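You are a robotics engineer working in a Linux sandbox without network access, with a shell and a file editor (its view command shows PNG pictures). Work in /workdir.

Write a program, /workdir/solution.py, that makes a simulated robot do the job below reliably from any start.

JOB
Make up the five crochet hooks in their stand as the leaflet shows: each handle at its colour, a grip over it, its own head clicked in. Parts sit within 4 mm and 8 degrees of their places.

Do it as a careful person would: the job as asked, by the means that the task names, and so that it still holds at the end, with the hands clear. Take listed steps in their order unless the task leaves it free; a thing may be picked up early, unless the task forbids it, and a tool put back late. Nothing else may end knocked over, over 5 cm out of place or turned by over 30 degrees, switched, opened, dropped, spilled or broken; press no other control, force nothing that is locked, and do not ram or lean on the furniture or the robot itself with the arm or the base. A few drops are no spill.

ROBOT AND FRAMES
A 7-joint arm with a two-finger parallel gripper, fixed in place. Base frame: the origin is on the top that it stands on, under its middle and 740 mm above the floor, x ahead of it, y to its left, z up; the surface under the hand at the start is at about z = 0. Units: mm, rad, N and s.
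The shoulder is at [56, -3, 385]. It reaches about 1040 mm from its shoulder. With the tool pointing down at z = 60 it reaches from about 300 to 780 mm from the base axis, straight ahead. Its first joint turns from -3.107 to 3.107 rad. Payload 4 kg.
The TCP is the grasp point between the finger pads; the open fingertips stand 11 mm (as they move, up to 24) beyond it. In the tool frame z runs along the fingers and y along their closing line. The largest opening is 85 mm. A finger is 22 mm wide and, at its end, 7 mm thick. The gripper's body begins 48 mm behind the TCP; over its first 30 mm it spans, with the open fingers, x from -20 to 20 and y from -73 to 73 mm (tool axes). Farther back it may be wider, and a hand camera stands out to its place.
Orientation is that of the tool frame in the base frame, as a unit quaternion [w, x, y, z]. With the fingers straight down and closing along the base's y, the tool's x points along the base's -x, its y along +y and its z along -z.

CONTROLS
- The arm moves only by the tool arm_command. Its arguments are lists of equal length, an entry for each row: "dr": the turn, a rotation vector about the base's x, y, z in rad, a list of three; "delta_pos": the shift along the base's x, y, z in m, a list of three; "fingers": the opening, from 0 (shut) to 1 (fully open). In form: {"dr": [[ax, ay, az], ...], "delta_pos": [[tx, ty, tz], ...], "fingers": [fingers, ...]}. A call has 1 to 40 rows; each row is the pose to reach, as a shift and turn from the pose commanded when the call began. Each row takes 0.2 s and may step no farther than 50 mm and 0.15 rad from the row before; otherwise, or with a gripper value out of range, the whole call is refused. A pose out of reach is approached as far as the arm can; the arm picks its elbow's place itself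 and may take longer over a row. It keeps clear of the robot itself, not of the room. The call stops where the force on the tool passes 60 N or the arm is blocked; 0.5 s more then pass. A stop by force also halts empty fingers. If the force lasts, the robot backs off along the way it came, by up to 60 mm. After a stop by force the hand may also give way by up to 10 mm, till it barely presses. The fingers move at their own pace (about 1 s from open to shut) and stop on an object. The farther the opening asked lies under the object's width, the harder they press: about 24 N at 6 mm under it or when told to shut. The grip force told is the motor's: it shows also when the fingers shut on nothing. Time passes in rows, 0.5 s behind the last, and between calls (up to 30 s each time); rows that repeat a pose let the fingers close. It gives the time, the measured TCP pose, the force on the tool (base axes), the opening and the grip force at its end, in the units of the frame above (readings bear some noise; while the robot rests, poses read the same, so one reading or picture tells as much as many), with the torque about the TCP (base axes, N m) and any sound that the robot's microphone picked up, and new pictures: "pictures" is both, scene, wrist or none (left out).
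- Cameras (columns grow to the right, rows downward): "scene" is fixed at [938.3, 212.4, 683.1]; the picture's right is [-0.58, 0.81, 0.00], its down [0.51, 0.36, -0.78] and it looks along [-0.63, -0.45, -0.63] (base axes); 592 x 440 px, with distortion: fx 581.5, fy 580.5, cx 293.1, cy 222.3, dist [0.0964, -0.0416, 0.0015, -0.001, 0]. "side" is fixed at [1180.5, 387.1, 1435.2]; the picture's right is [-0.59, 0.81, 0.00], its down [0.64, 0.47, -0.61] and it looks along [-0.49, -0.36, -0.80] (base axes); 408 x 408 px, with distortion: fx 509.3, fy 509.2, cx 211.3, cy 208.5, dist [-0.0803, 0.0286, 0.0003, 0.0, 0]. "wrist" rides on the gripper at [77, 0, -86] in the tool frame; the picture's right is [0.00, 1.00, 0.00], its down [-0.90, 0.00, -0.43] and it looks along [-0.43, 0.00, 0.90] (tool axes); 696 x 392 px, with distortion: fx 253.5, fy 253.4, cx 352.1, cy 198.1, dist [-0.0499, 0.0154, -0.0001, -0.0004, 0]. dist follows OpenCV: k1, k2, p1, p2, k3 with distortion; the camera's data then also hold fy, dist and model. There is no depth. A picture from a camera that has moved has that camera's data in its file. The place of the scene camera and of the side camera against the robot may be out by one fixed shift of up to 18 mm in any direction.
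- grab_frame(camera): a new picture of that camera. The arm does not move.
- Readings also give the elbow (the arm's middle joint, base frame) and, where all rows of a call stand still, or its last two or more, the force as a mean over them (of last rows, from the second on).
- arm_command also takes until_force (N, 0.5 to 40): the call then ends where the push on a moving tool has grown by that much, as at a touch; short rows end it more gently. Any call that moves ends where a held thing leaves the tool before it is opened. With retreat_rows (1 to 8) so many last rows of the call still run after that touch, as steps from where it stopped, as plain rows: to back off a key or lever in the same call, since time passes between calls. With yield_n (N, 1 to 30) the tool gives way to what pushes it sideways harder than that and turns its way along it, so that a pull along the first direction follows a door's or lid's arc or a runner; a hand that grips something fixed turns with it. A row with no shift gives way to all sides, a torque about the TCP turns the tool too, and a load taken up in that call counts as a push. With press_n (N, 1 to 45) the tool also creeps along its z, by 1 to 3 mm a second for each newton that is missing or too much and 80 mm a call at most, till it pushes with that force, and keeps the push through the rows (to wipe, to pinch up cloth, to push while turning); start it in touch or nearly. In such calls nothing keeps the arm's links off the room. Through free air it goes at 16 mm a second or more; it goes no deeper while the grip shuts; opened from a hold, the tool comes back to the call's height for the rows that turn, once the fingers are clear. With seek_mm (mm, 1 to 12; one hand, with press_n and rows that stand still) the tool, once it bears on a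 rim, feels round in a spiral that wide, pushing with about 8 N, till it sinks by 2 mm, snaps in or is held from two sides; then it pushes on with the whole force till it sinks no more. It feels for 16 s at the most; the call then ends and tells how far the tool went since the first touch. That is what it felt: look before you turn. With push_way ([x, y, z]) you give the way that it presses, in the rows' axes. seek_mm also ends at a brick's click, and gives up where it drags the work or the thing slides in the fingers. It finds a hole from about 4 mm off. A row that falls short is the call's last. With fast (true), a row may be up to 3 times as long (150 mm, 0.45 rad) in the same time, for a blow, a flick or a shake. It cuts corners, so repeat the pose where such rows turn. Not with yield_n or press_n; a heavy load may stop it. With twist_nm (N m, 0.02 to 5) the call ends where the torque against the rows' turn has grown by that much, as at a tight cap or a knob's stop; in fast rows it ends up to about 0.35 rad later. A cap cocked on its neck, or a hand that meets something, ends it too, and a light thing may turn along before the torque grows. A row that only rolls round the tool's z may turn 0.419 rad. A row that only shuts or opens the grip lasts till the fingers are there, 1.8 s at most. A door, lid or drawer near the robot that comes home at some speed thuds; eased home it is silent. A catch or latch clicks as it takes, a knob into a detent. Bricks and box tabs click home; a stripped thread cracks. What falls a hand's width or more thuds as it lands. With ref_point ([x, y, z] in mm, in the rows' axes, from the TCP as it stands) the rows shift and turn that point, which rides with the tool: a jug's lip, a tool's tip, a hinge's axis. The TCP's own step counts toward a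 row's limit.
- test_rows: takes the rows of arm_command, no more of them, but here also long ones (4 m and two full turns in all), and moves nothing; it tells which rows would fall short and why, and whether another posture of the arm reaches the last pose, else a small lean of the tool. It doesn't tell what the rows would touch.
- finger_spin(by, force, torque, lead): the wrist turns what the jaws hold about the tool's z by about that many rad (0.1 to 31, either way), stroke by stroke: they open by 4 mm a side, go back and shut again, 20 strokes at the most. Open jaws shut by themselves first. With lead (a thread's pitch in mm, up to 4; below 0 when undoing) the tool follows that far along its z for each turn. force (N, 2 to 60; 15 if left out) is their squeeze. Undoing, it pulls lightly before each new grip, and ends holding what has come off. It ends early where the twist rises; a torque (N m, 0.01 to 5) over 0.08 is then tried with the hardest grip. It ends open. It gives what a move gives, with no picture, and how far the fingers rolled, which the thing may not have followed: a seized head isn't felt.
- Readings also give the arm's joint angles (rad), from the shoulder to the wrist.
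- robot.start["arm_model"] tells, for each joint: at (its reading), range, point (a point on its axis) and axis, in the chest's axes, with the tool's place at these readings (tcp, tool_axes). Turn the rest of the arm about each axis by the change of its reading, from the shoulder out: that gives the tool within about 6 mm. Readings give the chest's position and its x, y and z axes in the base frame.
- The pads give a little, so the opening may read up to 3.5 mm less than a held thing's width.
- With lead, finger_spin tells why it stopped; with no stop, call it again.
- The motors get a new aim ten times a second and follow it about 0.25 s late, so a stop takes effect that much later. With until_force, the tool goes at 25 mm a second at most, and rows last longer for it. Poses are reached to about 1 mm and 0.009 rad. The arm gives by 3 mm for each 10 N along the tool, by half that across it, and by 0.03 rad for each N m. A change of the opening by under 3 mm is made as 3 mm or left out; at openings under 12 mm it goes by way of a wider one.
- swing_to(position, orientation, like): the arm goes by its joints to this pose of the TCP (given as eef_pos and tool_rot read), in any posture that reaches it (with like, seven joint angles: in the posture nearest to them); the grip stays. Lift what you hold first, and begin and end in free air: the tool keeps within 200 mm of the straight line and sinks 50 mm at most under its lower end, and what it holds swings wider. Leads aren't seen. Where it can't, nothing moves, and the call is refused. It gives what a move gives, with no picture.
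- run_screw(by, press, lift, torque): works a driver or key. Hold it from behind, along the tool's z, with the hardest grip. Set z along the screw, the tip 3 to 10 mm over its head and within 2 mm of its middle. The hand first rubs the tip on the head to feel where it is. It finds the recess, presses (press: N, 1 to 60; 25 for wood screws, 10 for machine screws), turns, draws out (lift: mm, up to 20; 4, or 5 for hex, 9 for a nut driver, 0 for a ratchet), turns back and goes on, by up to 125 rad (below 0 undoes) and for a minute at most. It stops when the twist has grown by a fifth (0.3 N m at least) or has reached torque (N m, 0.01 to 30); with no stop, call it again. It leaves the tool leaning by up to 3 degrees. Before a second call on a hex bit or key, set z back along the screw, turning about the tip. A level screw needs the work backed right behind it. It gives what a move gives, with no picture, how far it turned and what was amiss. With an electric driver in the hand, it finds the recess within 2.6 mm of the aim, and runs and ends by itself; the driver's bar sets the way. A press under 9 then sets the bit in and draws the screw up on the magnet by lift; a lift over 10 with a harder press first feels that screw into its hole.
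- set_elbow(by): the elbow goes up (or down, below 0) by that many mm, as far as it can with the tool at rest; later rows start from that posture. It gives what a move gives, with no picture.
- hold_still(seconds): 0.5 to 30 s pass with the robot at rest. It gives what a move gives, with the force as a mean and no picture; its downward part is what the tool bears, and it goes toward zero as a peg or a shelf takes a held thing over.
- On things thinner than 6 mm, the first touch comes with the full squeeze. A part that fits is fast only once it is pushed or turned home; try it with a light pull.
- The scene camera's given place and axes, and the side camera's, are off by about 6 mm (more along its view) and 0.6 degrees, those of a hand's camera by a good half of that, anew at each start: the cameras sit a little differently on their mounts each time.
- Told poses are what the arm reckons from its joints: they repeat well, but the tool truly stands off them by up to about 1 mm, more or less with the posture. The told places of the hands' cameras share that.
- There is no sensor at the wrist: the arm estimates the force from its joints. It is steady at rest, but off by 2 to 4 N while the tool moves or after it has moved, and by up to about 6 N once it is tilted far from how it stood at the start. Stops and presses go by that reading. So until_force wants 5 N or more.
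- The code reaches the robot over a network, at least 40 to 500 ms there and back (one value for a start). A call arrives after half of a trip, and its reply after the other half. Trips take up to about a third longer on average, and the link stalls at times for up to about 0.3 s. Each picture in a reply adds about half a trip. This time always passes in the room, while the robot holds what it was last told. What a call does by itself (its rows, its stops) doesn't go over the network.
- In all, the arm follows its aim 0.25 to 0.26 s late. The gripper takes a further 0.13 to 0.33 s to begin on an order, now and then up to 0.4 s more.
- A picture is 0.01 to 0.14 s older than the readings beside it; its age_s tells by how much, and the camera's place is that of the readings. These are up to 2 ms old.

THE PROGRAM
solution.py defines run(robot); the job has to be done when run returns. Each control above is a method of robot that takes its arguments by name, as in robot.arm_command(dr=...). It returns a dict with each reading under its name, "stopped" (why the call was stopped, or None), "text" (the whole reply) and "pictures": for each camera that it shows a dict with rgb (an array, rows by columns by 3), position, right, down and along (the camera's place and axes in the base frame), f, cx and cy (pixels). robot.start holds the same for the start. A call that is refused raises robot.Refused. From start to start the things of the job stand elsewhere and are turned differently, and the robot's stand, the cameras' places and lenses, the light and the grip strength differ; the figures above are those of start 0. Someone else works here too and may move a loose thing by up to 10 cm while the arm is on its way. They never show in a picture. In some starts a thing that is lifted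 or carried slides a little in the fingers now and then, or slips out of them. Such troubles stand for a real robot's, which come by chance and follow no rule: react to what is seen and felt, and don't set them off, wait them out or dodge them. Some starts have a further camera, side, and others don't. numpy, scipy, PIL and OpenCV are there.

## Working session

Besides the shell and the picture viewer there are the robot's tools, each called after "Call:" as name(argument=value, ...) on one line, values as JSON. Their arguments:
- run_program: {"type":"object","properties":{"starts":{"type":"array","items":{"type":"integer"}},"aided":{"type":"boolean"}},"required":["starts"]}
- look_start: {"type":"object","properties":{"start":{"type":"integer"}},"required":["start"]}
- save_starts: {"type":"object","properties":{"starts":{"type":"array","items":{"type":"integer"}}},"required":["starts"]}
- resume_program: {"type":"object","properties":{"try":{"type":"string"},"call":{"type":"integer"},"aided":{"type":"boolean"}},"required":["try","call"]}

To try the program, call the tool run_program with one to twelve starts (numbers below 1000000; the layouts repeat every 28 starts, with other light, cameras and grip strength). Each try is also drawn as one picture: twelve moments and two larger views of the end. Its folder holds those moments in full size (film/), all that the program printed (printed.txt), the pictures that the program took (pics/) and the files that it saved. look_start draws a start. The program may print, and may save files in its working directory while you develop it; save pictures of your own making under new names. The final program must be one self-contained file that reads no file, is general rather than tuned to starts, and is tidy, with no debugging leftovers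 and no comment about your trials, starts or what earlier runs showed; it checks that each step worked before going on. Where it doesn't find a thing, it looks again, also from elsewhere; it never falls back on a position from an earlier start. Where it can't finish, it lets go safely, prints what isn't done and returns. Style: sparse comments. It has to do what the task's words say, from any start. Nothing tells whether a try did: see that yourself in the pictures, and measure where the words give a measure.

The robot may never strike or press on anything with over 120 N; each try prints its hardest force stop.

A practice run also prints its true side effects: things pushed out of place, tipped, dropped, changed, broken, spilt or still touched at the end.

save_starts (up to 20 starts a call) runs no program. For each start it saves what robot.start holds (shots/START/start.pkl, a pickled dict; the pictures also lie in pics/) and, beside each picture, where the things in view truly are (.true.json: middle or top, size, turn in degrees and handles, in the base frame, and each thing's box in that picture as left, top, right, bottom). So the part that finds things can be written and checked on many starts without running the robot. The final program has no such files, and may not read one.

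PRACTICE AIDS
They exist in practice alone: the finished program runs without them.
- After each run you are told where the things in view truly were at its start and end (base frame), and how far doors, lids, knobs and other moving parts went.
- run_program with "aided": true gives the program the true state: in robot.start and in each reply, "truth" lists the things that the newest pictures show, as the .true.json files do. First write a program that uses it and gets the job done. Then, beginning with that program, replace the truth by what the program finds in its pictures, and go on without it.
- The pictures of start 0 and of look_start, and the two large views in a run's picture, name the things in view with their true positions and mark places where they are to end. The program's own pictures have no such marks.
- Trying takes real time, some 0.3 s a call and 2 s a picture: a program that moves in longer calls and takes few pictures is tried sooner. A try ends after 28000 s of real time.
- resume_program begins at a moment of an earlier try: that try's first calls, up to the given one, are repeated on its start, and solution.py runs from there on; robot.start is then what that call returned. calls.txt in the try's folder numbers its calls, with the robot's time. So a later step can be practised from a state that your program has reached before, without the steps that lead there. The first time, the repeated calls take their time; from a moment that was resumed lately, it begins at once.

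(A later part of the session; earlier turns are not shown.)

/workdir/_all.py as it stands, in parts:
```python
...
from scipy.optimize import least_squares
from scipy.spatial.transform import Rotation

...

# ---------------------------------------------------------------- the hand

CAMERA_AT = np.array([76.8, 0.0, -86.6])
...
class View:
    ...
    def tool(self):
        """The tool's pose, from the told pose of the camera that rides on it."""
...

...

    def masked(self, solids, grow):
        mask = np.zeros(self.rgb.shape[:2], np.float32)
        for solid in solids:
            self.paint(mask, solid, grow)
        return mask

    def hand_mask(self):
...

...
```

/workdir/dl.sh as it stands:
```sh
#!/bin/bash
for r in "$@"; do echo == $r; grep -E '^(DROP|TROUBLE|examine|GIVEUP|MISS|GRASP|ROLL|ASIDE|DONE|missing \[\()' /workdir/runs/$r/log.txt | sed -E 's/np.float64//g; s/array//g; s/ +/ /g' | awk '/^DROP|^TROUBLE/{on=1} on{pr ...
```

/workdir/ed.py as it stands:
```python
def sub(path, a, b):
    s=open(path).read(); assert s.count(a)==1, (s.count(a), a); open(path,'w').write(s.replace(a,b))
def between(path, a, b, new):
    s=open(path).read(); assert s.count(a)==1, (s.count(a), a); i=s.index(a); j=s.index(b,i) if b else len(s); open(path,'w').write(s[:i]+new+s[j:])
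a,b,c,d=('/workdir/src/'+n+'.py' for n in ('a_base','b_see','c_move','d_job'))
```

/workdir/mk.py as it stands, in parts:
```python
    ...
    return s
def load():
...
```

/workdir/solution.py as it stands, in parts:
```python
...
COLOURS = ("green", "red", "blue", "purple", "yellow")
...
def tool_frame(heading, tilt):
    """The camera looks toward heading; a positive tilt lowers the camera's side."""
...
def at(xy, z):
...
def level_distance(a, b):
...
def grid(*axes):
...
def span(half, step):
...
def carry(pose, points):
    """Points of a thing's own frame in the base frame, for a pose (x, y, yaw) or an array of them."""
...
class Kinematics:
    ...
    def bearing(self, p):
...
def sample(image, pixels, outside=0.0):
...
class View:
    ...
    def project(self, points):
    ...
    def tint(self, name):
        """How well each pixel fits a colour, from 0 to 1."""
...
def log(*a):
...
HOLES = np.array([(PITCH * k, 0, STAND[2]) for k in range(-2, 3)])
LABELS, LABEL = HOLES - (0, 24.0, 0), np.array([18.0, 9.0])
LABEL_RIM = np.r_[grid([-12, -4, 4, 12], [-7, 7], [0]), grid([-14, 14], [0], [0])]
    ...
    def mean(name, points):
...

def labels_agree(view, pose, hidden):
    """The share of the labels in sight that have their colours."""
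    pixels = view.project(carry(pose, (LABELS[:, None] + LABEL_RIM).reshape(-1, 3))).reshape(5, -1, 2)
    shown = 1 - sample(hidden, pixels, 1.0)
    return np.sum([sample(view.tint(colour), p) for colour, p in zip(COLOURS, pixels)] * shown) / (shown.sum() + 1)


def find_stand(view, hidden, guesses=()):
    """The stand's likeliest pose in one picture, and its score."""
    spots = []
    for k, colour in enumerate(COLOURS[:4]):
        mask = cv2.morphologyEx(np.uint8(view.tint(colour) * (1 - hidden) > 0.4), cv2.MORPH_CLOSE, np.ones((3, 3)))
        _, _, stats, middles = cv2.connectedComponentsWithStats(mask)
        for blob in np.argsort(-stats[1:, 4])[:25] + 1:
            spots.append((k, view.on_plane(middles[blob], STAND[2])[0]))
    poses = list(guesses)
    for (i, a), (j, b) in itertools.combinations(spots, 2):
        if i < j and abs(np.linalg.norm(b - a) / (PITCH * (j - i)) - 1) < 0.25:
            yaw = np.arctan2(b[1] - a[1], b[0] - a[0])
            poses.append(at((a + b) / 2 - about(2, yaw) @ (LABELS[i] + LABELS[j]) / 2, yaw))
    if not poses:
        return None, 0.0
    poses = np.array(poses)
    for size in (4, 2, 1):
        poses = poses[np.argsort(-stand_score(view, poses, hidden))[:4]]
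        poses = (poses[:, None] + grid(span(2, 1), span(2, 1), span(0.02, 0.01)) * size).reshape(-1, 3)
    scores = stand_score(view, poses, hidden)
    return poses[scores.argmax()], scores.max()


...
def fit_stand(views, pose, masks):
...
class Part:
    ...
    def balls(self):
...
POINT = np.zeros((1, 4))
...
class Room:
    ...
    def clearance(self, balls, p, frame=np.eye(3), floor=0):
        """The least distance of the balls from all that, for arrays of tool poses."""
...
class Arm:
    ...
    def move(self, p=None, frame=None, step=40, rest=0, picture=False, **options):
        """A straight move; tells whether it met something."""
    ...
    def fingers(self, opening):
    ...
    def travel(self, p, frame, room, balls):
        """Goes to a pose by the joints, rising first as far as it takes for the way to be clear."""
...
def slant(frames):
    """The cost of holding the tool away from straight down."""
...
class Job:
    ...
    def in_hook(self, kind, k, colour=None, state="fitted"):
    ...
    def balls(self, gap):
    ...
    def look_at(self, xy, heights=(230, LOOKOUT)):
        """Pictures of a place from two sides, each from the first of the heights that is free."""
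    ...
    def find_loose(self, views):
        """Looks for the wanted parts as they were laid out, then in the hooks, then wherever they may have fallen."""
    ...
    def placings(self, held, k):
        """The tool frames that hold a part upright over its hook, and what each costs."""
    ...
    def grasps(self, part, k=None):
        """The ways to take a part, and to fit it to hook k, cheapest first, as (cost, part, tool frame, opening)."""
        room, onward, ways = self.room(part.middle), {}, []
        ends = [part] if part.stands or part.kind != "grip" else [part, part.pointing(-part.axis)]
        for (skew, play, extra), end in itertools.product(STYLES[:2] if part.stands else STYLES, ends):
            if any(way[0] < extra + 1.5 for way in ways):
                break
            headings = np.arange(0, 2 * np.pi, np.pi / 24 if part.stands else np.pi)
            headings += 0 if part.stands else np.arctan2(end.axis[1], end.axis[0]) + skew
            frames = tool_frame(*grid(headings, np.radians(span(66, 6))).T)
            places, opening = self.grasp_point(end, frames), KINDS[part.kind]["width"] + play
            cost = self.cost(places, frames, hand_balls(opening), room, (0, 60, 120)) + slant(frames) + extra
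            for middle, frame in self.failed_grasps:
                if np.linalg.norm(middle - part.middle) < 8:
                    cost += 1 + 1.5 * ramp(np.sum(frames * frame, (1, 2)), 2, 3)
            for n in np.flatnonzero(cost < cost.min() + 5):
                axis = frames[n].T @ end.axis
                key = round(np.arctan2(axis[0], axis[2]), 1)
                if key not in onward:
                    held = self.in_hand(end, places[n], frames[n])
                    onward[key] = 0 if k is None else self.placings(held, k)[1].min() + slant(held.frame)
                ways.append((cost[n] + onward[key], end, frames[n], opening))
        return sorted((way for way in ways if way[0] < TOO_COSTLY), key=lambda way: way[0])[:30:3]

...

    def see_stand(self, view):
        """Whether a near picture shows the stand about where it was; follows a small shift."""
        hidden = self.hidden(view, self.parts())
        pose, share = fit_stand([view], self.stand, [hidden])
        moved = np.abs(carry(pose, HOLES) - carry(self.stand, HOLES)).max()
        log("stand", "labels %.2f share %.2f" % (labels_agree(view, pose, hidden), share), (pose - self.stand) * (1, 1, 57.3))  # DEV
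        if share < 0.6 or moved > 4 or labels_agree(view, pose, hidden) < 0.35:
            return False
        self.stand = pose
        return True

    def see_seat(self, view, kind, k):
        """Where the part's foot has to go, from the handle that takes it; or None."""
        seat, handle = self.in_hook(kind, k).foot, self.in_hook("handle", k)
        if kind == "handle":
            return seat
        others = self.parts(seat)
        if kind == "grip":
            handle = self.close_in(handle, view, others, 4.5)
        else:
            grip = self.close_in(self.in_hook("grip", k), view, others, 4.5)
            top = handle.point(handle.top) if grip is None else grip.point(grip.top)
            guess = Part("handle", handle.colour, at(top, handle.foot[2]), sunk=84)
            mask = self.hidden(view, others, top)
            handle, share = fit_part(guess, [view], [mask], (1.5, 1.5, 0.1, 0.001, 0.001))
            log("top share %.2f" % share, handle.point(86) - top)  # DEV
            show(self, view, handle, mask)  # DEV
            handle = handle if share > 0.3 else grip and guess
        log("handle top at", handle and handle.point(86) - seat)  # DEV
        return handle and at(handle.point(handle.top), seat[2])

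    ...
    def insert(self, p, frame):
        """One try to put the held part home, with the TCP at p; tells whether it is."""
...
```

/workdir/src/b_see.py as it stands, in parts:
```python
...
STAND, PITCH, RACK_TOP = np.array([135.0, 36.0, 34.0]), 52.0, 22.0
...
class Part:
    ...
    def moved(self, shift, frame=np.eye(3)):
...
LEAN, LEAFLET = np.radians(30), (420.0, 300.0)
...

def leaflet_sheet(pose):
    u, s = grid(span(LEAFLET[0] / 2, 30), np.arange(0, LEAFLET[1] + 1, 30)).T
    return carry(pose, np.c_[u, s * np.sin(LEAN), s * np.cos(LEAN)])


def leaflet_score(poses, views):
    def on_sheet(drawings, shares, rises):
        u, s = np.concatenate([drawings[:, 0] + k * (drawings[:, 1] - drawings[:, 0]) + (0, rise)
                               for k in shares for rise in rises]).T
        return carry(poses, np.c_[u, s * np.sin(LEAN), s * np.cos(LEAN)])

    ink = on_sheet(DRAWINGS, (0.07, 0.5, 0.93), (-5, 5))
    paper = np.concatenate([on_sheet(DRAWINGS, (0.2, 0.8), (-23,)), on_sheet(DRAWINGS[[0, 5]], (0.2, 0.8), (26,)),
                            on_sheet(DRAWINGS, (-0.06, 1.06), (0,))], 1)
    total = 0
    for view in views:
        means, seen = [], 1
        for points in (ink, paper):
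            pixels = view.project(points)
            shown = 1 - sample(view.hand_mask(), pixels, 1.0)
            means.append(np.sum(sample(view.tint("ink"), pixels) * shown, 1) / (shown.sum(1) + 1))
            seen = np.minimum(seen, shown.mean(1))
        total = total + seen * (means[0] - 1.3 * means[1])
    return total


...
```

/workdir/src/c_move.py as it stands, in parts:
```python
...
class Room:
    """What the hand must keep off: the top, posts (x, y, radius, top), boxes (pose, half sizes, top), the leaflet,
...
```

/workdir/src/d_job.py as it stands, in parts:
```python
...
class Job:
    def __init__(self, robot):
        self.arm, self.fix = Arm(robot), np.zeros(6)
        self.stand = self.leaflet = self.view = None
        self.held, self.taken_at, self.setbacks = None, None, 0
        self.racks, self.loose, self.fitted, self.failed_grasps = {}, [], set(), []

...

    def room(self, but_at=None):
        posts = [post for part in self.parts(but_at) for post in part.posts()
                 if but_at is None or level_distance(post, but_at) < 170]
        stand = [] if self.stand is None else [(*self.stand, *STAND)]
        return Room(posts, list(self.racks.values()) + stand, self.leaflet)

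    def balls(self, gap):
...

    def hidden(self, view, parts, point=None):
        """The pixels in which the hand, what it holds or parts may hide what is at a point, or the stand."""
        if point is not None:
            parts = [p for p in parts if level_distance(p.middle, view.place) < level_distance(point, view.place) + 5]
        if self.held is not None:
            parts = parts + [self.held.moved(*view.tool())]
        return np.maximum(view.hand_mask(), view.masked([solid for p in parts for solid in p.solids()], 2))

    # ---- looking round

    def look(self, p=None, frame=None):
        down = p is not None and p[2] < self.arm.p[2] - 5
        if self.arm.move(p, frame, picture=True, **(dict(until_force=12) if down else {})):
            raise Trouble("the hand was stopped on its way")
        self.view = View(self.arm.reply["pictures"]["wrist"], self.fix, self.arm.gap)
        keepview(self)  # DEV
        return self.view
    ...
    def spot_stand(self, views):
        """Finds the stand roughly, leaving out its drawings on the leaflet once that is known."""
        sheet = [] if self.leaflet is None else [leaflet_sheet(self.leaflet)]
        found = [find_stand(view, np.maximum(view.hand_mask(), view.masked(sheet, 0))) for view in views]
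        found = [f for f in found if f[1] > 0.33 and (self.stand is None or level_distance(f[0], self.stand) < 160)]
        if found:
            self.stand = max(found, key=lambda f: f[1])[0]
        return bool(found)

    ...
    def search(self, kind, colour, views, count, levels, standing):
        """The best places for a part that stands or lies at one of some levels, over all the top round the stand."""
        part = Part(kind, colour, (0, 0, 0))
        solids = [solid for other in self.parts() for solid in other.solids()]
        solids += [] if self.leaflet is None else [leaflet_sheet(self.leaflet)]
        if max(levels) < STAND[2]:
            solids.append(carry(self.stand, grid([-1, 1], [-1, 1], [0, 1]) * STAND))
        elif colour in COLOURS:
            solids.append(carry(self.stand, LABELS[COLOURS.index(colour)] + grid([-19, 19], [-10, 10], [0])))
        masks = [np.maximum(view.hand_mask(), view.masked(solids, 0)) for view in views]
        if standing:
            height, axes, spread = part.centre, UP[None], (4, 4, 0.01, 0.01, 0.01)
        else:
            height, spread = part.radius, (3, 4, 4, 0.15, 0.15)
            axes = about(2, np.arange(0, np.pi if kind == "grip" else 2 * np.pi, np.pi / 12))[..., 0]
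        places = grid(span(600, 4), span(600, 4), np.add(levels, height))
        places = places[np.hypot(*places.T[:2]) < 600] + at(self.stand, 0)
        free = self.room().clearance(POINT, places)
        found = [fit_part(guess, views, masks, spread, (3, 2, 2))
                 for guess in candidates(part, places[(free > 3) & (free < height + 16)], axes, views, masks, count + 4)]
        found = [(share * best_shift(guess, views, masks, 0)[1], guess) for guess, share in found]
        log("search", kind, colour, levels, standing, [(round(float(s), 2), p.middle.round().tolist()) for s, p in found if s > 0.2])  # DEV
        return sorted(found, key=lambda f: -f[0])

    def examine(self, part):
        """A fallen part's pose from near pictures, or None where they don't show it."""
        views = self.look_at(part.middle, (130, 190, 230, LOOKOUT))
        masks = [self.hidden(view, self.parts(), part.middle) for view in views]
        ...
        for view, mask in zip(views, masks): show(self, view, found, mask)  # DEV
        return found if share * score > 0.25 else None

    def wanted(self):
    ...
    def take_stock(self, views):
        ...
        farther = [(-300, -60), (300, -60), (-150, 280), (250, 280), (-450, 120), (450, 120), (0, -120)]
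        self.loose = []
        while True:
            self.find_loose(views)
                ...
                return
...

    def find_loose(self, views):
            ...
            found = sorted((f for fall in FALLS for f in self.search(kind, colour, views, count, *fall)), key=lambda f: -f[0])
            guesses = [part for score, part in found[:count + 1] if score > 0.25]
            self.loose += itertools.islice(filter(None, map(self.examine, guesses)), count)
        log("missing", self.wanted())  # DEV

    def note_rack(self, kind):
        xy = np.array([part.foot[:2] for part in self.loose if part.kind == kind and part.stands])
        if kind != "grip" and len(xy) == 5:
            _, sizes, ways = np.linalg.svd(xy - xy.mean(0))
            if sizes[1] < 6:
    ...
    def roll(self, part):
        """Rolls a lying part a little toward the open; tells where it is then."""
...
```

View /workdir/v/m.png

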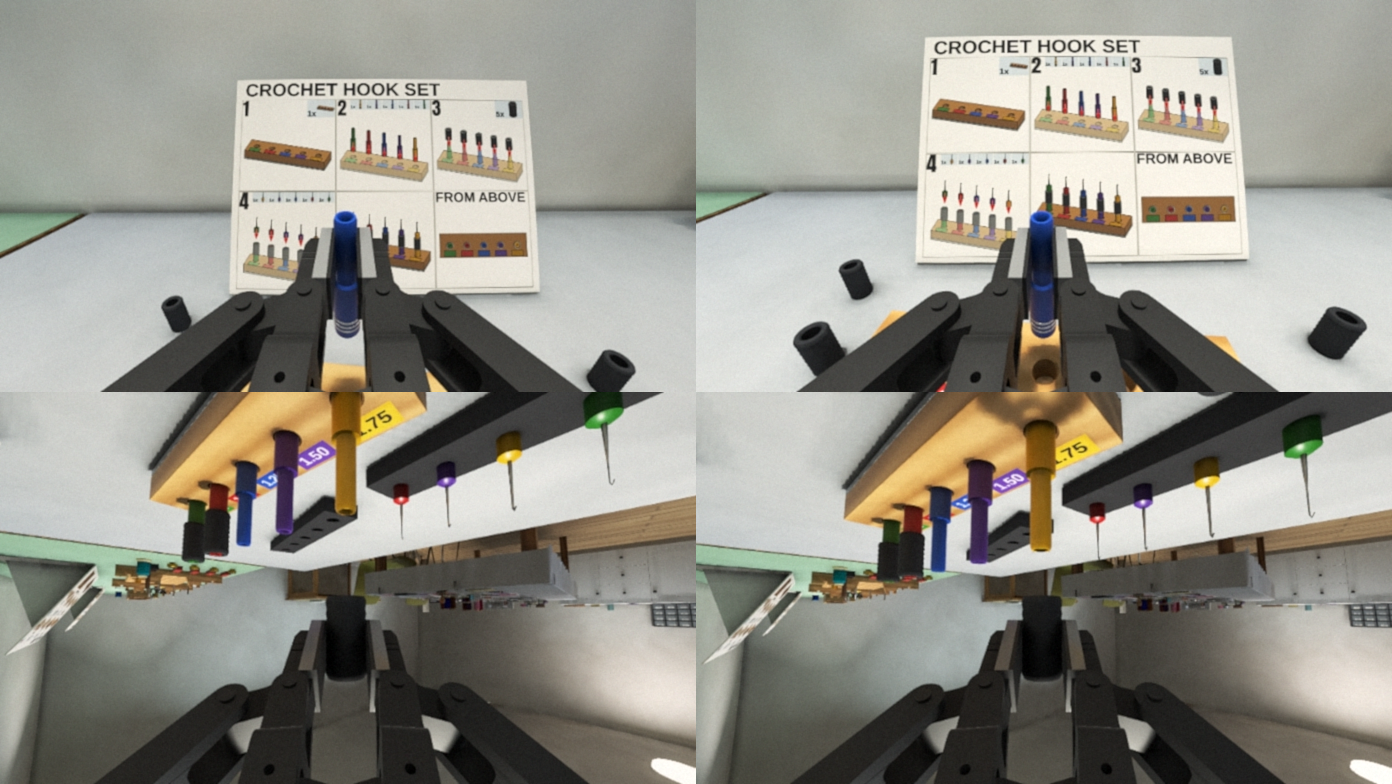

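```bash
cd /workdir && cat > /tmp/e3.py <<'E'
import sys; sys.path.insert(0,'/workdir')
from ed import *
between(b,'def labels_agree(','def find_stand(','''def labels_seen(view, pose, hidden):
    """The share of the labels that is in sight, and the share of that which has its colour."""
    pixels = view.project(carry(pose, (LABELS[:, None] + LABEL_RIM).reshape(-1, 3))).reshape(5, -1, 2)
    shown = 1 - sample(hidden, pixels, 1.0)
    tints = [sample(view.tint(colour), p) for colour, p in zip(COLOURS, pixels)]
    return shown.mean(), np.sum(tints * shown) / (shown.sum() + 1)


''')
between(d,'    def see_stand(self','    def see_seat(','''    def see_stand(self, view):
        """Follows a small shift of the stand in a near picture; tells whether it can be where it was."""
        hidden = self.hidden(view, self.parts())
        pose, share = fit_stand([view], self.stand, [hidden])
        in_sight, agreeing = labels_seen(view, pose, hidden)
        log("stand", "labels %.2f share %.2f sight %.2f" % (agreeing, share, in_sight), (pose - self.stand) * (1, 1, 57.3))  # DEV
        if in_sight < 0.15:
            return True
        if share < 0.5 or agreeing < 0.35 or abs(carry(pose, HOLES) - carry(self.stand, HOLES)).max() > 4:
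            return False
        self.stand = pose
        return True

''')
sub(d,'''                    onward[key] = 0 if k is None else self.placings(held, k)[1].min() + slant(held.frame)
''','''                    camera_under = held.axis[0] < -0.6
                    onward[key] = 0 if k is None else self.placings(held, k)[1].min() + slant(held.frame) + camera_under
''')
E
python3 /tmp/e3.py; cat > exp4.py <<'E'
# own faults: every head is let go low over the open top, then taken lying; truth is logged while it is pushed
_done = set()
def _tr(job, k):
    job.arm.move(picture=True)
    c = COLOURS[k]; hole = job.in_hook('handle', k).foot
    log('T', [(t['name'][-4:], t['centre'], t['tilt'], t['yaw']) for t in job.arm.reply.get('truth') or [] if t['name'] in (c + ' hook head', c + ' hook handle') or (t['name'] == 'rubber grip' and level_distance(t['centre'], hole) < 12)], job.arm.here, job.arm.reply['force'], job.arm.heard)
_fit = Job.fit
def _fit2(self, k):
    arm = self.arm
    self._k = k
    if self.held.kind == 'head' and k not in _done:
        _done.add(k)
        room = self.room()
        spots = carry(self.stand, grid(span(300, 20), span(300, 20), [15]))
        scope = np.minimum(room.clearance(POINT, spots, floor=-100), 110) - 0.1 * abs(np.hypot(*spots.T[:2]) - 500)
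        spot = spots[scope.argmax()]
        frame = tool_frame(arm.model.bearing(spot) + 1.2 * (k - 2), 0.6)
        arm.travel(at(spot, 150), frame, room, self.balls(arm.gap))
        arm.move(at(spot, 45))
        arm.fingers(30); self.held = None
        arm.move(at(spot, 150))
        self.find_loose(self.look_at(spot))
        return
    _fit(self, k)
Job.fit = _fit2
_push = Job.push
def _push2(self, p, force):
    r = _push(self, p, force)
    if self.held and self.held.kind == 'head':
        _tr(self, self._k)
    return r
Job.push = _push2
_next = Job.next_parts
def _next2(self, kind):
    parts = list(_next(self, kind))
    return [(p, k) for p, k in parts if not p.stands] or parts
Job.next_parts = _next2
E
python3 mk.py exp4.py && python3 -c "import ast;ast.parse(open('solution.py').read())"
```

```text
(no output)
```

Call:
run_program(starts=[2,5], aided=true)

```text
start 2: the program ran to its end; ended at 4444 s after 999 calls; force stops 0; side effects: none; picture: runs/018_start2/film.png
truly, at the start (base frame, mm): hook stand middle [125.0, -490.0, 17.0], turned 129.0 degrees; green hook handle middle [363.0, -487.0, 49.0], turned 147.0 degrees; rubber grip middle [196.0, -704.0, 20.0], turned 86.0 degrees; red hook handle middle [279.0, -433.0, 49.0], turned 147.0 degrees; rubber grip middle [233.0, -632.0, 20.0], turned -20.0 degrees; blue hook handle middle [447.0, -542.0, 49.0], turned 147.0 degrees; rubber grip middle [20.0, -338.0, 20.0], turned -161.0 degrees; purple hook handle middle [321.0, -460.0, 49.0], turned 147.0 degrees; rubber grip middle [-28.0, -281.0, 20.0], turned 102.0 degrees; yellow hook handle middle [405.0, -514.0, 49.0], turned 147.0 degrees; rubber grip middle [-69.0, -342.0, 20.0], turned 90.0 degrees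; green hook head middle [67.0, -258.0, 44.0], turned 139.0 degrees; red hook head middle [181.0, -356.0, 44.0], turned 139.0 degrees; blue hook head middle [29.0, -226.0, 44.0], turned 139.0 degrees; purple hook head middle [143.0, -323.0, 44.0], turned 139.0 degrees; yellow hook head middle [105.0, -291.0, 44.0], turned 139.0 degrees
truly, at the end (base frame, mm): hook stand middle [125.0, -490.0, 17.0], turned 129.0 degrees; green hook handle middle [191.0, -571.0, 55.0], turned 148.0 degrees; rubber grip middle [124.0, -757.0, 10.0], turned 126.0 degrees; red hook handle middle [157.0, -530.0, 55.0], turned 147.0 degrees; rubber grip middle [190.0, -571.0, 78.0], turned -20.0 degrees; blue hook handle middle [125.0, -490.0, 55.0], turned 147.0 degrees; rubber grip middle [92.0, -449.0, 78.0], turned -139.0 degrees; purple hook handle middle [92.0, -449.0, 55.0], turned 146.0 degrees; rubber grip middle [125.0, -491.0, 78.0], turned 148.0 degrees; yellow hook handle middle [59.0, -409.0, 55.0], turned 139.0 degrees; rubber grip middle [59.0, -410.0, 78.0], turned 127.0 degrees; green hook head middle [67.0, -258.0, 44.0], turned 139.0 degrees; red hook head middle [181.0, -356.0, 44.0], turned 139.0 degrees; blue hook head middle [29.0, -226.0, 44.0], turned 139.0 degrees; purple hook head middle [143.0, -323.0, 44.0], turned 139.0 degrees; yellow hook head middle [105.0, -291.0, 44.0], turned 139.0 degrees
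Not done: the grip of the red hook.
Not done: the head of the green hook.
Not done: the head of the red hook.
Not done: the head of the blue hook.
Not done: the head of the purple hook.
Not done: the head of the yellow hook.

start 5: the program ran to its end; ended at 1146 s after 484 calls; force stops 0; side effects: none; picture: runs/018_start5/film.png
truly, at the start (base frame, mm): hook stand middle [172.0, -453.0, 17.0], turned 142.0 degrees; green hook handle middle [367.0, -333.0, 49.0], turned 125.0 degrees; rubber grip middle [420.0, -691.0, 20.0], turned -171.0 degrees; red hook handle middle [310.0, -251.0, 49.0], turned 125.0 degrees; rubber grip middle [365.0, -529.0, 20.0], turned -55.0 degrees; blue hook handle middle [425.0, -415.0, 49.0], turned 125.0 degrees; rubber grip middle [76.0, -302.0, 20.0], turned 171.0 degrees; purple hook handle middle [339.0, -292.0, 49.0], turned 125.0 degrees; rubber grip middle [21.0, -324.0, 20.0], turned 147.0 degrees; yellow hook handle middle [396.0, -374.0, 49.0], turned 125.0 degrees; rubber grip middle [-28.0, -279.0, 20.0], turned 88.0 degrees; green hook head middle [135.0, -268.0, 44.0], turned 141.0 degrees; red hook head middle [251.0, -363.0, 44.0], turned 141.0 degrees; blue hook head middle [96.0, -237.0, 44.0], turned 141.0 degrees; purple hook head middle [212.0, -332.0, 44.0], turned 141.0 degrees; yellow hook head middle [174.0, -300.0, 44.0], turned 141.0 degrees
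truly, at the end (base frame, mm): hook stand middle [172.0, -453.0, 17.0], turned 142.0 degrees; green hook handle middle [255.0, -516.0, 55.0], turned 126.0 degrees; rubber grip middle [213.0, -484.0, 78.0], turned -124.0 degrees; red hook handle middle [213.0, -484.0, 55.0], turned 117.0 degrees; rubber grip middle [255.0, -515.0, 78.0], turned -54.0 degrees; blue hook handle middle [172.0, -452.0, 55.0], turned 125.0 degrees; rubber grip middle [171.0, -452.0, 78.0], turned -112.0 degrees; purple hook handle middle [130.0, -420.0, 55.0], turned 118.0 degrees; rubber grip middle [89.0, -389.0, 78.0], turned -174.0 degrees; yellow hook handle middle [89.0, -389.0, 55.0], turned 110.0 degrees; rubber grip middle [130.0, -421.0, 78.0], turned 148.0 degrees; green hook head middle [254.0, -516.0, 120.0], turned 133.0 degrees; red hook head middle [213.0, -485.0, 120.0], turned -91.0 degrees; blue hook head middle [172.0, -452.0, 120.0], turned 126.0 degrees; purple hook head middle [130.0, -420.0, 120.0], turned 12.0 degrees; yellow hook head middle [89.0, -389.0, 120.0], turned 113.0 degrees
```

```bash
cd /workdir && ./dl.sh 018_start2 | head -40; grep -E '^(T |GRASP the [a-z]+ head|ENTER head|HOME head|MISS|TROUBLE)' runs/018_start5/log.txt | sed -E 's/ +/ /g' | cut -c1-220 | head -60
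```

```text
== 018_start2
TROUBLE a grip is no longer where it was
examine a grip share 0.61 score 0.38 [ 124.09 -756.64 10.29] [-0.81 -0.59 0. ]
examine a grip share 0.00 score 0.00 [ 455.42 -400.18 19.5 ] [0. 0. 1.]
missing [('grip', 'black', 1)]
examine a grip share 0.61 score 0.39 [ 124.18 -756.69 10.34] [0.81 0.59 0. ]
examine a grip share 0.00 score -0.00 [ 455.42 -400.18 19.5 ] [0. 0. 1.]
missing [('grip', 'black', 1)]
examine a grip share 0.61 score 0.38 [ 124.16 -756.62 10.36] [-0.8 -0.59 0. ]
examine a grip share 0.00 score -0.00 [ 455.42 -400.18 19.5 ] [0. 0. 1.]
missing [('grip', 'black', 1)]
examine a grip share 0.62 score 0.38 [ 124.25 -756.77 9.99] [-0.81 -0.59 0. ]
missing [('grip', 'black', 1)]
examine a grip share 0.61 score 0.39 [ 124.02 -756.38 10.49] [-0.81 -0.59 0. ]
missing [('grip', 'black', 1)]
examine a grip share 0.61 score 0.39 [ 124.25 -756.49 10.79] [ 0.8 0.59 -0. ]
missing [('grip', 'black', 1)]
examine a grip share 0.63 score 0.39 [ 124.29 -756.48 10.2 ] [ 0.81 0.59 -0. ]
missing [('grip', 'black', 1)]
examine a grip share 0.61 score 0.38 [ 123.99 -756.62 10.49] [-0.81 -0.59 0. ]
missing [('grip', 'black', 1)]
GRASP a grip [ -69.18 -342.11 19.5 ] cost 0.70 tilt -12 opening 38
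GRASP a grip [ 19.64 -337.96 19.5 ] cost 0.63 tilt -12 opening 38
GRASP a grip [ -27.99 -280.84 19.5 ] cost 0.93 tilt -18 opening 38
TROUBLE a grip is nowhere to be seen
examine a grip share 0.62 score 0.39 [ 123.98 -756.6 10.6 ] [-0.81 -0.59 0. ]
examine a grip share 0.32 score 0.41 [ 127.37 -743.4 6.75] [ 0.57 -0.79 0.23]
missing [('grip', 'black', 1)]
examine a grip share 0.61 score 0.39 [ 124.18 -756.48 10.35] [ 0.81 0.59 -0. ]
examine a grip share 0.33 score 0.43 [ 127.8 -743.18 5.89] [-0.58 0.78 -0.23]
missing [('grip', 'black', 1)]
examine a grip share 0.59 score 0.38 [ 124.27 -756.76 9.77] [-0.81 -0.59 0. ]
examine a grip share 0.29 score 0.42 [ 127.55 -742.88 6.61] [-0.57 0.79 -0.21]
missing [('grip', 'black', 1)]
examine a grip share 0.61 score 0.38 [ 124.26 -756.64 10.12] [-0.8 -0.6 0. ]
examine a grip share 0.29 score 0.42 [ 127.27 -742.25 7.8 ] [ 0.57 -0.8 0.18]
missing [('grip', 'black', 1)]
examine a grip share 0.60 score 0.38 [ 124.25 -756.56 10.2 ] [-0.8 -0.59 0. ]
examine a grip share 0.28 score 0.41 [ 126.97 -742.61 7.99] [ 0.57 -0.79 0.2 ]
missing [('grip', 'black', 1)]
GRASP the red head [ 250.37 -362.94 29.55] cost 0.96 tilt -6 opening 32
GRASP the red head [ 562.07 -369.56 8.16] cost 3.94 tilt 54 opening 32
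T [('grip', [214.0, -484.0, 78.0], 1, -124.0), ('ndle', [213.0, -484.0, 55.0], 1, 117.0), ('head', [214.0, -484.0, 129.0], 0, -91.0)] [ 205.4 -498.4 129.1] [-0.1, -0.6, 4.0] 
ENTER head lag 0.8
T [('grip', [214.0, -484.0, 77.0], 0, -124.0), ('ndle', [213.0, -484.0, 55.0], 0, 117.0), ('head', [214.0, -484.0, 120.0], 0, -91.0)] [ 205.2 -499. 120. ] [-1.4, 0.9, 11.4] snap
HOME head short -0.4 snap
GRASP the purple head [ 211.68 -331.45 29.55] cost 1.27 tilt -12 opening 32
GRASP the purple head [ 547.81 -379.5 8.26] cost 4.03 tilt 54 opening 32
T [('ndle', [130.0, -420.0, 55.0], 1, 118.0), ('grip', [129.0, -420.0, 78.0], 1, 148.0), ('head', [130.0, -420.0, 130.0], 1, 12.0)] [ 146.4 -424.5 128.7] [-2.3, 1.6, 0.8] 
ENTER head lag 0.3
T [('ndle', [130.0, -421.0, 55.0], 1, 118.0), ('grip', [130.0, -421.0, 77.0], 1, 148.0), ('head', [130.0, -421.0, 120.0], 1, 12.0)] [ 146.7 -425.6 119. ] [-1.4, 1.3, 14.6] snap
HOME head short -1.4 snap
GRASP the yellow head [ 172.99 -299.79 29.55] cost 1.36 tilt -12 opening 32
TROUBLE the arm finds no way there
GRASP the green head [ 134.38 -268.32 29.55] cost 1.67 tilt -18 opening 32
TROUBLE the arm finds no way there
GRASP the blue head [ 95.54 -236.61 29.55] cost 2.05 tilt -18 opening 32
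TROUBLE the arm finds no way there
GRASP the yellow head [ 173.1 -299.79 29.55] cost 2.98 tilt -18 opening 32
T [('grip', [89.0, -389.0, 78.0], 0, -174.0), ('ndle', [89.0, -389.0, 55.0], 0, 110.0), ('head', [89.0, -389.0, 130.0], 0, 113.0)] [ 92.6 -391.7 136. ] [-0.2, 0.0, 1.0] 
ENTER head lag 0.3
T [('grip', [89.0, -390.0, 77.0], 1, -174.0), ('ndle', [89.0, -390.0, 55.0], 1, 110.0), ('head', [89.0, -390.0, 120.0], 0, 113.0)] [ 92.9 -393.2 126. ] [-0.6, 1.0, 12.2] snap
HOME head short -1.7 snap
GRASP the green head [ 134.65 -268.35 29.55] cost 3.43 tilt -24 opening 32
T [('ndle', [255.0, -516.0, 55.0], 0, 126.0), ('grip', [255.0, -515.0, 78.0], 0, -54.0), ('head', [255.0, -516.0, 130.0], 0, 133.0)] [ 261.5 -516.2 135.8] [-1.8, 0.9, 1.2] 
ENTER head lag 0.4
T [('ndle', [255.0, -516.0, 55.0], 1, 126.0), ('grip', [255.0, -516.0, 77.0], 1, -54.0), ('head', [255.0, -517.0, 120.0], 0, 133.0)] [ 261.9 -517.9 126. ] [-0.7, 0.4, 10.5] snap
HOME head short -1.4 snap
GRASP the blue head [ 95.13 -236.88 29.55] cost 3.94 tilt -24 opening 32
T [('ndle', [171.0, -452.0, 55.0], 0, 125.0), ('grip', [171.0, -452.0, 78.0], 0, -112.0), ('head', [171.0, -452.0, 129.0], 0, 126.0)] [ 176.8 -456. 134.8] [-1.1, -0.4, 1.6] 
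ENTER head lag 0.8
T [('ndle', [172.0, -453.0, 55.0], 1, 125.0), ('grip', [172.0, -453.0, 77.0], 1, -112.0), ('head', [172.0, -454.0, 120.0], 0, 126.0)] [ 177.7 -457.9 125.7] [-1.0, 1.8, 14.5] snap
HOME head short -0.4 snap
```

```bash
cd /workdir && grep -n -m3 -B14 '^examine' runs/018_start2/log.txt | grep -E 'VIEW|examine|search' | cut -c1-200 | head -14; ls runs/018_start2 | grep show | sed -n '36,48p' | tr '\n' ' '
```

```text
300-search grip black [0] True [(0.81, [-28.0, -281.0, 19.0]), (0.83, [-69.0, -342.0, 19.0]), (0.8, [20.0, -338.0, 19.0]), (0.34, [455.0, -400.0, 20.0])]
305-search grip black (0, 7, 14, 22.0) False [(0.44, [124.0, -757.0, 10.0])]
306-search grip black (np.float64(34.0),) False []
307-search grip black (0, 22.0, np.float64(34.0)) True [(0.34, [455.0, -400.0, 20.0])]
310-VIEW 49
313-VIEW 50
314:examine a grip share 0.61 score 0.38 [ 124.09 -756.64   10.29] [-0.81 -0.59  0.  ]
317-VIEW 51
320-VIEW 52
321:examine a grip share 0.00 score 0.00 [ 455.42 -400.18   19.5 ] [0. 0. 1.]
332-search grip black (0, 7, 14, 22.0) False [(0.44, [124.0, -757.0, 10.0])]
333-search grip black (np.float64(34.0),) False []
334-search grip black (0, 22.0, np.float64(34.0)) True [(0.34, [455.0, -400.0, 20.0])]
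338-VIEW 54
show036_v068.jpg show037_v068.jpg show038_v071.jpg show039_v071.jpg show040_v074.jpg show041_v074.jpg show042_v077.jpg show043_v077.jpg show044_v078.jpg show045_v079.jpg show046_v081.jpg show047_v083.jpg show048_v084.jpg 
```

```bash
cd /workdir && ls runs/018_start2/show*v050* runs/018_start2/show*v052*; python3 - <<'E'
import pickle,cv2,numpy as np,glob
ims=[np.asarray(pickle.load(open(f'runs/018_start2/view{n:03d}.pkl','rb'))['pic']['rgb'],np.uint8)[...,::-1] for n in (49,50)]
sh=[cv2.resize(cv2.imread(f),(348,348)) for f in sorted(glob.glob('runs/018_start2/show*v050*')+glob.glob('runs/018_start2/show*v052*'))]
cv2.imwrite('v/m.png',np.vstack([np.hstack(ims),np.hstack(sh)]))
E
```

```text
runs/018_start2/show022_v050.jpg
runs/018_start2/show023_v050.jpg
runs/018_start2/show024_v052.jpg
runs/018_start2/show025_v052.jpg
```

View /workdir/v/m.png

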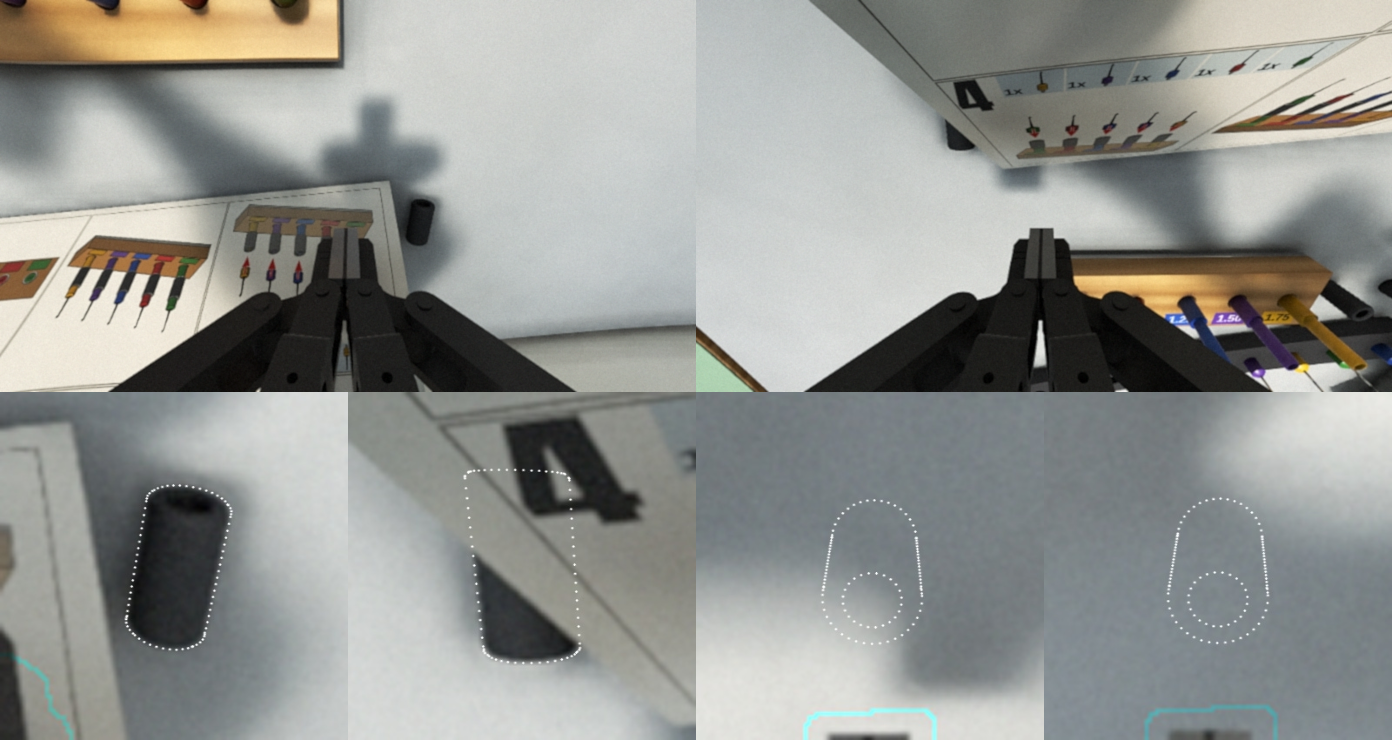

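```bash
cd /workdir && cat > /tmp/e4.py <<'E'
import sys; sys.path.insert(0,'/workdir')
from ed import *
sub(a,"from scipy.spatial.transform import Rotation","from scipy.spatial import ConvexHull\nfrom scipy.spatial.transform import Rotation")
sub(a,'''    def masked(self, solids, grow):''','''    def may_hide(self, solid, point):
        """Whether a convex solid stands before a point rather than behind it."""
        planes = ConvexHull(solid).equations
        return planes[np.argmax(planes @ np.r_[point, 1])] @ np.r_[self.place, 1] < 0

    def masked(self, solids, grow):''')
sub(a,'''# ---------------------------------------------------------------- the hand
''','''def block(x, y, yaw, half_u, half_v, top):
    return carry((x, y, yaw), grid([-half_u, half_u], [-half_v, half_v], [0, top]))


# ---------------------------------------------------------------- the hand
''')
between(b,'def leaflet_sheet(','def leaflet_score(','''def leaflet_wedge(pose):
    """The leaflet with its prop."""
    u, s = grid(span(LEAFLET[0] / 2, 30), np.arange(0, LEAFLET[1] + 1, 30)).T
    return carry(pose, np.r_[np.c_[u, s * np.sin(LEAN), s * np.cos(LEAN)], np.c_[u, s * 0.65, 0 * s]])


''')
between(d,'    def hidden(self','    # ---- looking round','''    def hidden(self, view, parts, point=None):
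        """The pixels in which the hand, what it holds or other things may hide what is at a point, or the stand."""
        solids = []
        if point is not None:
            parts = [p for p in parts if level_distance(p.middle, view.place) < level_distance(point, view.place) + 5]
            solids = [block(*box) for box in self.boxes()] + self.wedge()
            solids = [solid for solid in solids if view.may_hide(solid, point)]
        if self.held is not None:
            parts = parts + [self.held.moved(*view.tool())]
        return np.maximum(view.hand_mask(), view.masked(solids + [solid for p in parts for solid in p.solids()], 2))

''')
sub(d,'''        stand = [] if self.stand is None else [(*self.stand, *STAND)]
        return Room(posts, list(self.racks.values()) + stand, self.leaflet)
''','''        return Room(posts, self.boxes(), self.leaflet)
''')
sub(d,'''    def room(self, but_at=None):''','''    def boxes(self):
        return list(self.racks.values()) + ([] if self.stand is None else [(*self.stand, *STAND)])

    def wedge(self):
        return [] if self.leaflet is None else [leaflet_wedge(self.leaflet)]

    def room(self, but_at=None):''')
sub(d,'''        sheet = [] if self.leaflet is None else [leaflet_sheet(self.leaflet)]
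        found = [find_stand(view, np.maximum(view.hand_mask(), view.masked(sheet, 0))) for view in views]''','''        found = [find_stand(view, np.maximum(view.hand_mask(), view.masked(self.wedge(), 0))) for view in views]''')
sub(d,'''        solids = [solid for other in self.parts() for solid in other.solids()]
        solids += [] if self.leaflet is None else [leaflet_sheet(self.leaflet)]
        if max(levels) < STAND[2]:
            solids.append(carry(self.stand, grid([-1, 1], [-1, 1], [0, 1]) * STAND))
''','''        solids = [solid for other in self.parts() for solid in other.solids()] + self.wedge()
        if max(levels) < STAND[2]:
            solids.append(block(*self.stand, *STAND))
''')
sub(d,'''        return found if share * score > 0.25 else None
''','''        if share * score > 0.22:
            return found
        self.ruled_out.append(part.middle)
        return None
''')
sub(d,'''            guesses = [part for score, part in found[:count + 1] if score > 0.25]
            self.loose += itertools.islice(filter(None, map(self.examine, guesses)), count)
''','''            guesses = [part for score, part in found
                       if score > 0.25 and all(np.linalg.norm(part.middle - place) > 6 for place in self.ruled_out)]
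            for guess in guesses[:count + 2]:
                if count and all(np.linalg.norm(guess.middle - part.middle) > 15 for part in self.loose):
                    found = self.examine(guess)
                    self.loose += [found] if found else []
                    count -= bool(found)
''')
sub(d,'''        self.loose = []
        while True:''','''        self.loose, self.ruled_out = [], []
        while True:''')
sub(d,"self.racks, self.loose, self.fitted, self.failed_grasps = {}, [], set(), []","self.racks, self.fitted, self.loose, self.ruled_out, self.failed_grasps = {}, set(), [], [], []")
E
python3 /tmp/e4.py; grep -n leaflet_sheet src/*.py; python3 - <<'E'
s=open('/workdir/exp4.py').read()
s=s.replace("""        frame = tool_frame(arm.model.bearing(spot) + 1.2 * (k - 2), 0.6)
        arm.travel(at(spot, 150), frame, room, self.balls(arm.gap))
""","""        for h in np.roll([1.57, -1.57, 1.2, -1.2, 1.9, -1.9], k):
            frame = tool_frame(arm.model.bearing(spot) + h, 0.4)
            try:
                arm.travel(at(spot, 150), frame, room, self.balls(arm.gap)); break
            except Trouble: pass
""")
open('/workdir/exp4.py','w').write(s)
E
python3 mk.py exp4.py
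```

```text
(no output)
```

Call:
run_program(starts=[2,5], aided=true)

```text
start 2: the program ran to its end; ended at 2404 s after 744 calls; force stops 0; side effects: none; picture: runs/019_start2/film.png
truly, at the start (base frame, mm): hook stand middle [125.0, -490.0, 17.0], turned 129.0 degrees; green hook handle middle [363.0, -487.0, 49.0], turned 147.0 degrees; rubber grip middle [196.0, -704.0, 20.0], turned 86.0 degrees; red hook handle middle [279.0, -433.0, 49.0], turned 147.0 degrees; rubber grip middle [233.0, -632.0, 20.0], turned -20.0 degrees; blue hook handle middle [447.0, -542.0, 49.0], turned 147.0 degrees; rubber grip middle [20.0, -338.0, 20.0], turned -161.0 degrees; purple hook handle middle [321.0, -460.0, 49.0], turned 147.0 degrees; rubber grip middle [-28.0, -281.0, 20.0], turned 102.0 degrees; yellow hook handle middle [405.0, -514.0, 49.0], turned 147.0 degrees; rubber grip middle [-69.0, -342.0, 20.0], turned 90.0 degrees; green hook head middle [67.0, -258.0, 44.0], turned 139.0 degrees; red hook head middle [181.0, -356.0, 44.0], turned 139.0 degrees; blue hook head middle [29.0, -226.0, 44.0], turned 139.0 degrees; purple hook head middle [143.0, -323.0, 44.0], turned 139.0 degrees; yellow hook head middle [105.0, -291.0, 44.0], turned 139.0 degrees
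truly, at the end (base frame, mm): hook stand middle [125.0, -490.0, 17.0], turned 129.0 degrees; green hook handle middle [190.0, -571.0, 55.0], turned 147.0 degrees; rubber grip middle [158.0, -530.0, 78.0], turned 94.0 degrees; red hook handle middle [158.0, -530.0, 55.0], turned 147.0 degrees; rubber grip middle [190.0, -571.0, 78.0], turned -20.0 degrees; blue hook handle middle [125.0, -490.0, 55.0], turned 148.0 degrees; rubber grip middle [92.0, -449.0, 78.0], turned -141.0 degrees; purple hook handle middle [92.0, -449.0, 55.0], turned 146.0 degrees; rubber grip middle [126.0, -490.0, 78.0], turned 155.0 degrees; yellow hook handle middle [417.0, -316.0, 10.0], turned -67.0 degrees; rubber grip middle [396.0, -325.0, 10.0], turned -67.0 degrees; green hook head middle [67.0, -258.0, 44.0], turned 139.0 degrees; red hook head middle [157.0, -530.0, 120.0], turned -112.0 degrees; blue hook head middle [29.0, -226.0, 44.0], turned 139.0 degrees; purple hook head middle [92.0, -449.0, 121.0], turned -111.0 degrees; yellow hook head middle [355.0, -342.0, 10.0], turned 112.0 degrees
Not done: the handle of the yellow hook.
Not done: the grip of the yellow hook.
Not done: the head of the green hook.
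Not done: the head of the blue hook.
Not done: the head of the yellow hook.

start 5: the program ran to its end; ended at 2028 s after 617 calls; force stops 0; side effects: none; picture: runs/019_start5/film.png
truly, at the start (base frame, mm): hook stand middle [172.0, -453.0, 17.0], turned 142.0 degrees; green hook handle middle [367.0, -333.0, 49.0], turned 125.0 degrees; rubber grip middle [420.0, -691.0, 20.0], turned -171.0 degrees; red hook handle middle [310.0, -251.0, 49.0], turned 125.0 degrees; rubber grip middle [365.0, -529.0, 20.0], turned -55.0 degrees; blue hook handle middle [425.0, -415.0, 49.0], turned 125.0 degrees; rubber grip middle [76.0, -302.0, 20.0], turned 171.0 degrees; purple hook handle middle [339.0, -292.0, 49.0], turned 125.0 degrees; rubber grip middle [21.0, -324.0, 20.0], turned 147.0 degrees; yellow hook handle middle [396.0, -374.0, 49.0], turned 125.0 degrees; rubber grip middle [-28.0, -279.0, 20.0], turned 88.0 degrees; green hook head middle [135.0, -268.0, 44.0], turned 141.0 degrees; red hook head middle [251.0, -363.0, 44.0], turned 141.0 degrees; blue hook head middle [96.0, -237.0, 44.0], turned 141.0 degrees; purple hook head middle [212.0, -332.0, 44.0], turned 141.0 degrees; yellow hook head middle [174.0, -300.0, 44.0], turned 141.0 degrees
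truly, at the end (base frame, mm): hook stand middle [172.0, -453.0, 17.0], turned 142.0 degrees; green hook handle middle [254.0, -516.0, 55.0], turned 124.0 degrees; rubber grip middle [213.0, -484.0, 78.0], turned -137.0 degrees; red hook handle middle [212.0, -484.0, 55.0], turned 108.0 degrees; rubber grip middle [254.0, -516.0, 78.0], turned -54.0 degrees; blue hook handle middle [171.0, -452.0, 55.0], turned 125.0 degrees; rubber grip middle [171.0, -452.0, 78.0], turned -113.0 degrees; purple hook handle middle [130.0, -421.0, 55.0], turned 117.0 degrees; rubber grip middle [89.0, -389.0, 78.0], turned -168.0 degrees; yellow hook handle middle [89.0, -389.0, 55.0], turned 111.0 degrees; rubber grip middle [130.0, -421.0, 78.0], turned 148.0 degrees; green hook head middle [135.0, -268.0, 44.0], turned 141.0 degrees; red hook head middle [212.0, -485.0, 125.0], turned 81.0 degrees; blue hook head middle [96.0, -237.0, 44.0], turned 141.0 degrees; purple hook head middle [212.0, -332.0, 44.0], turned 141.0 degrees; yellow hook head middle [174.0, -300.0, 44.0], turned 141.0 degrees
Not done: the handle of the red hook.
Not done: the grip of the red hook.
Not done: the head of the green hook.
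Not done: the head of the red hook.
Not done: the head of the blue hook.
Not done: the head of the purple hook.
Not done: the head of the yellow hook.
```

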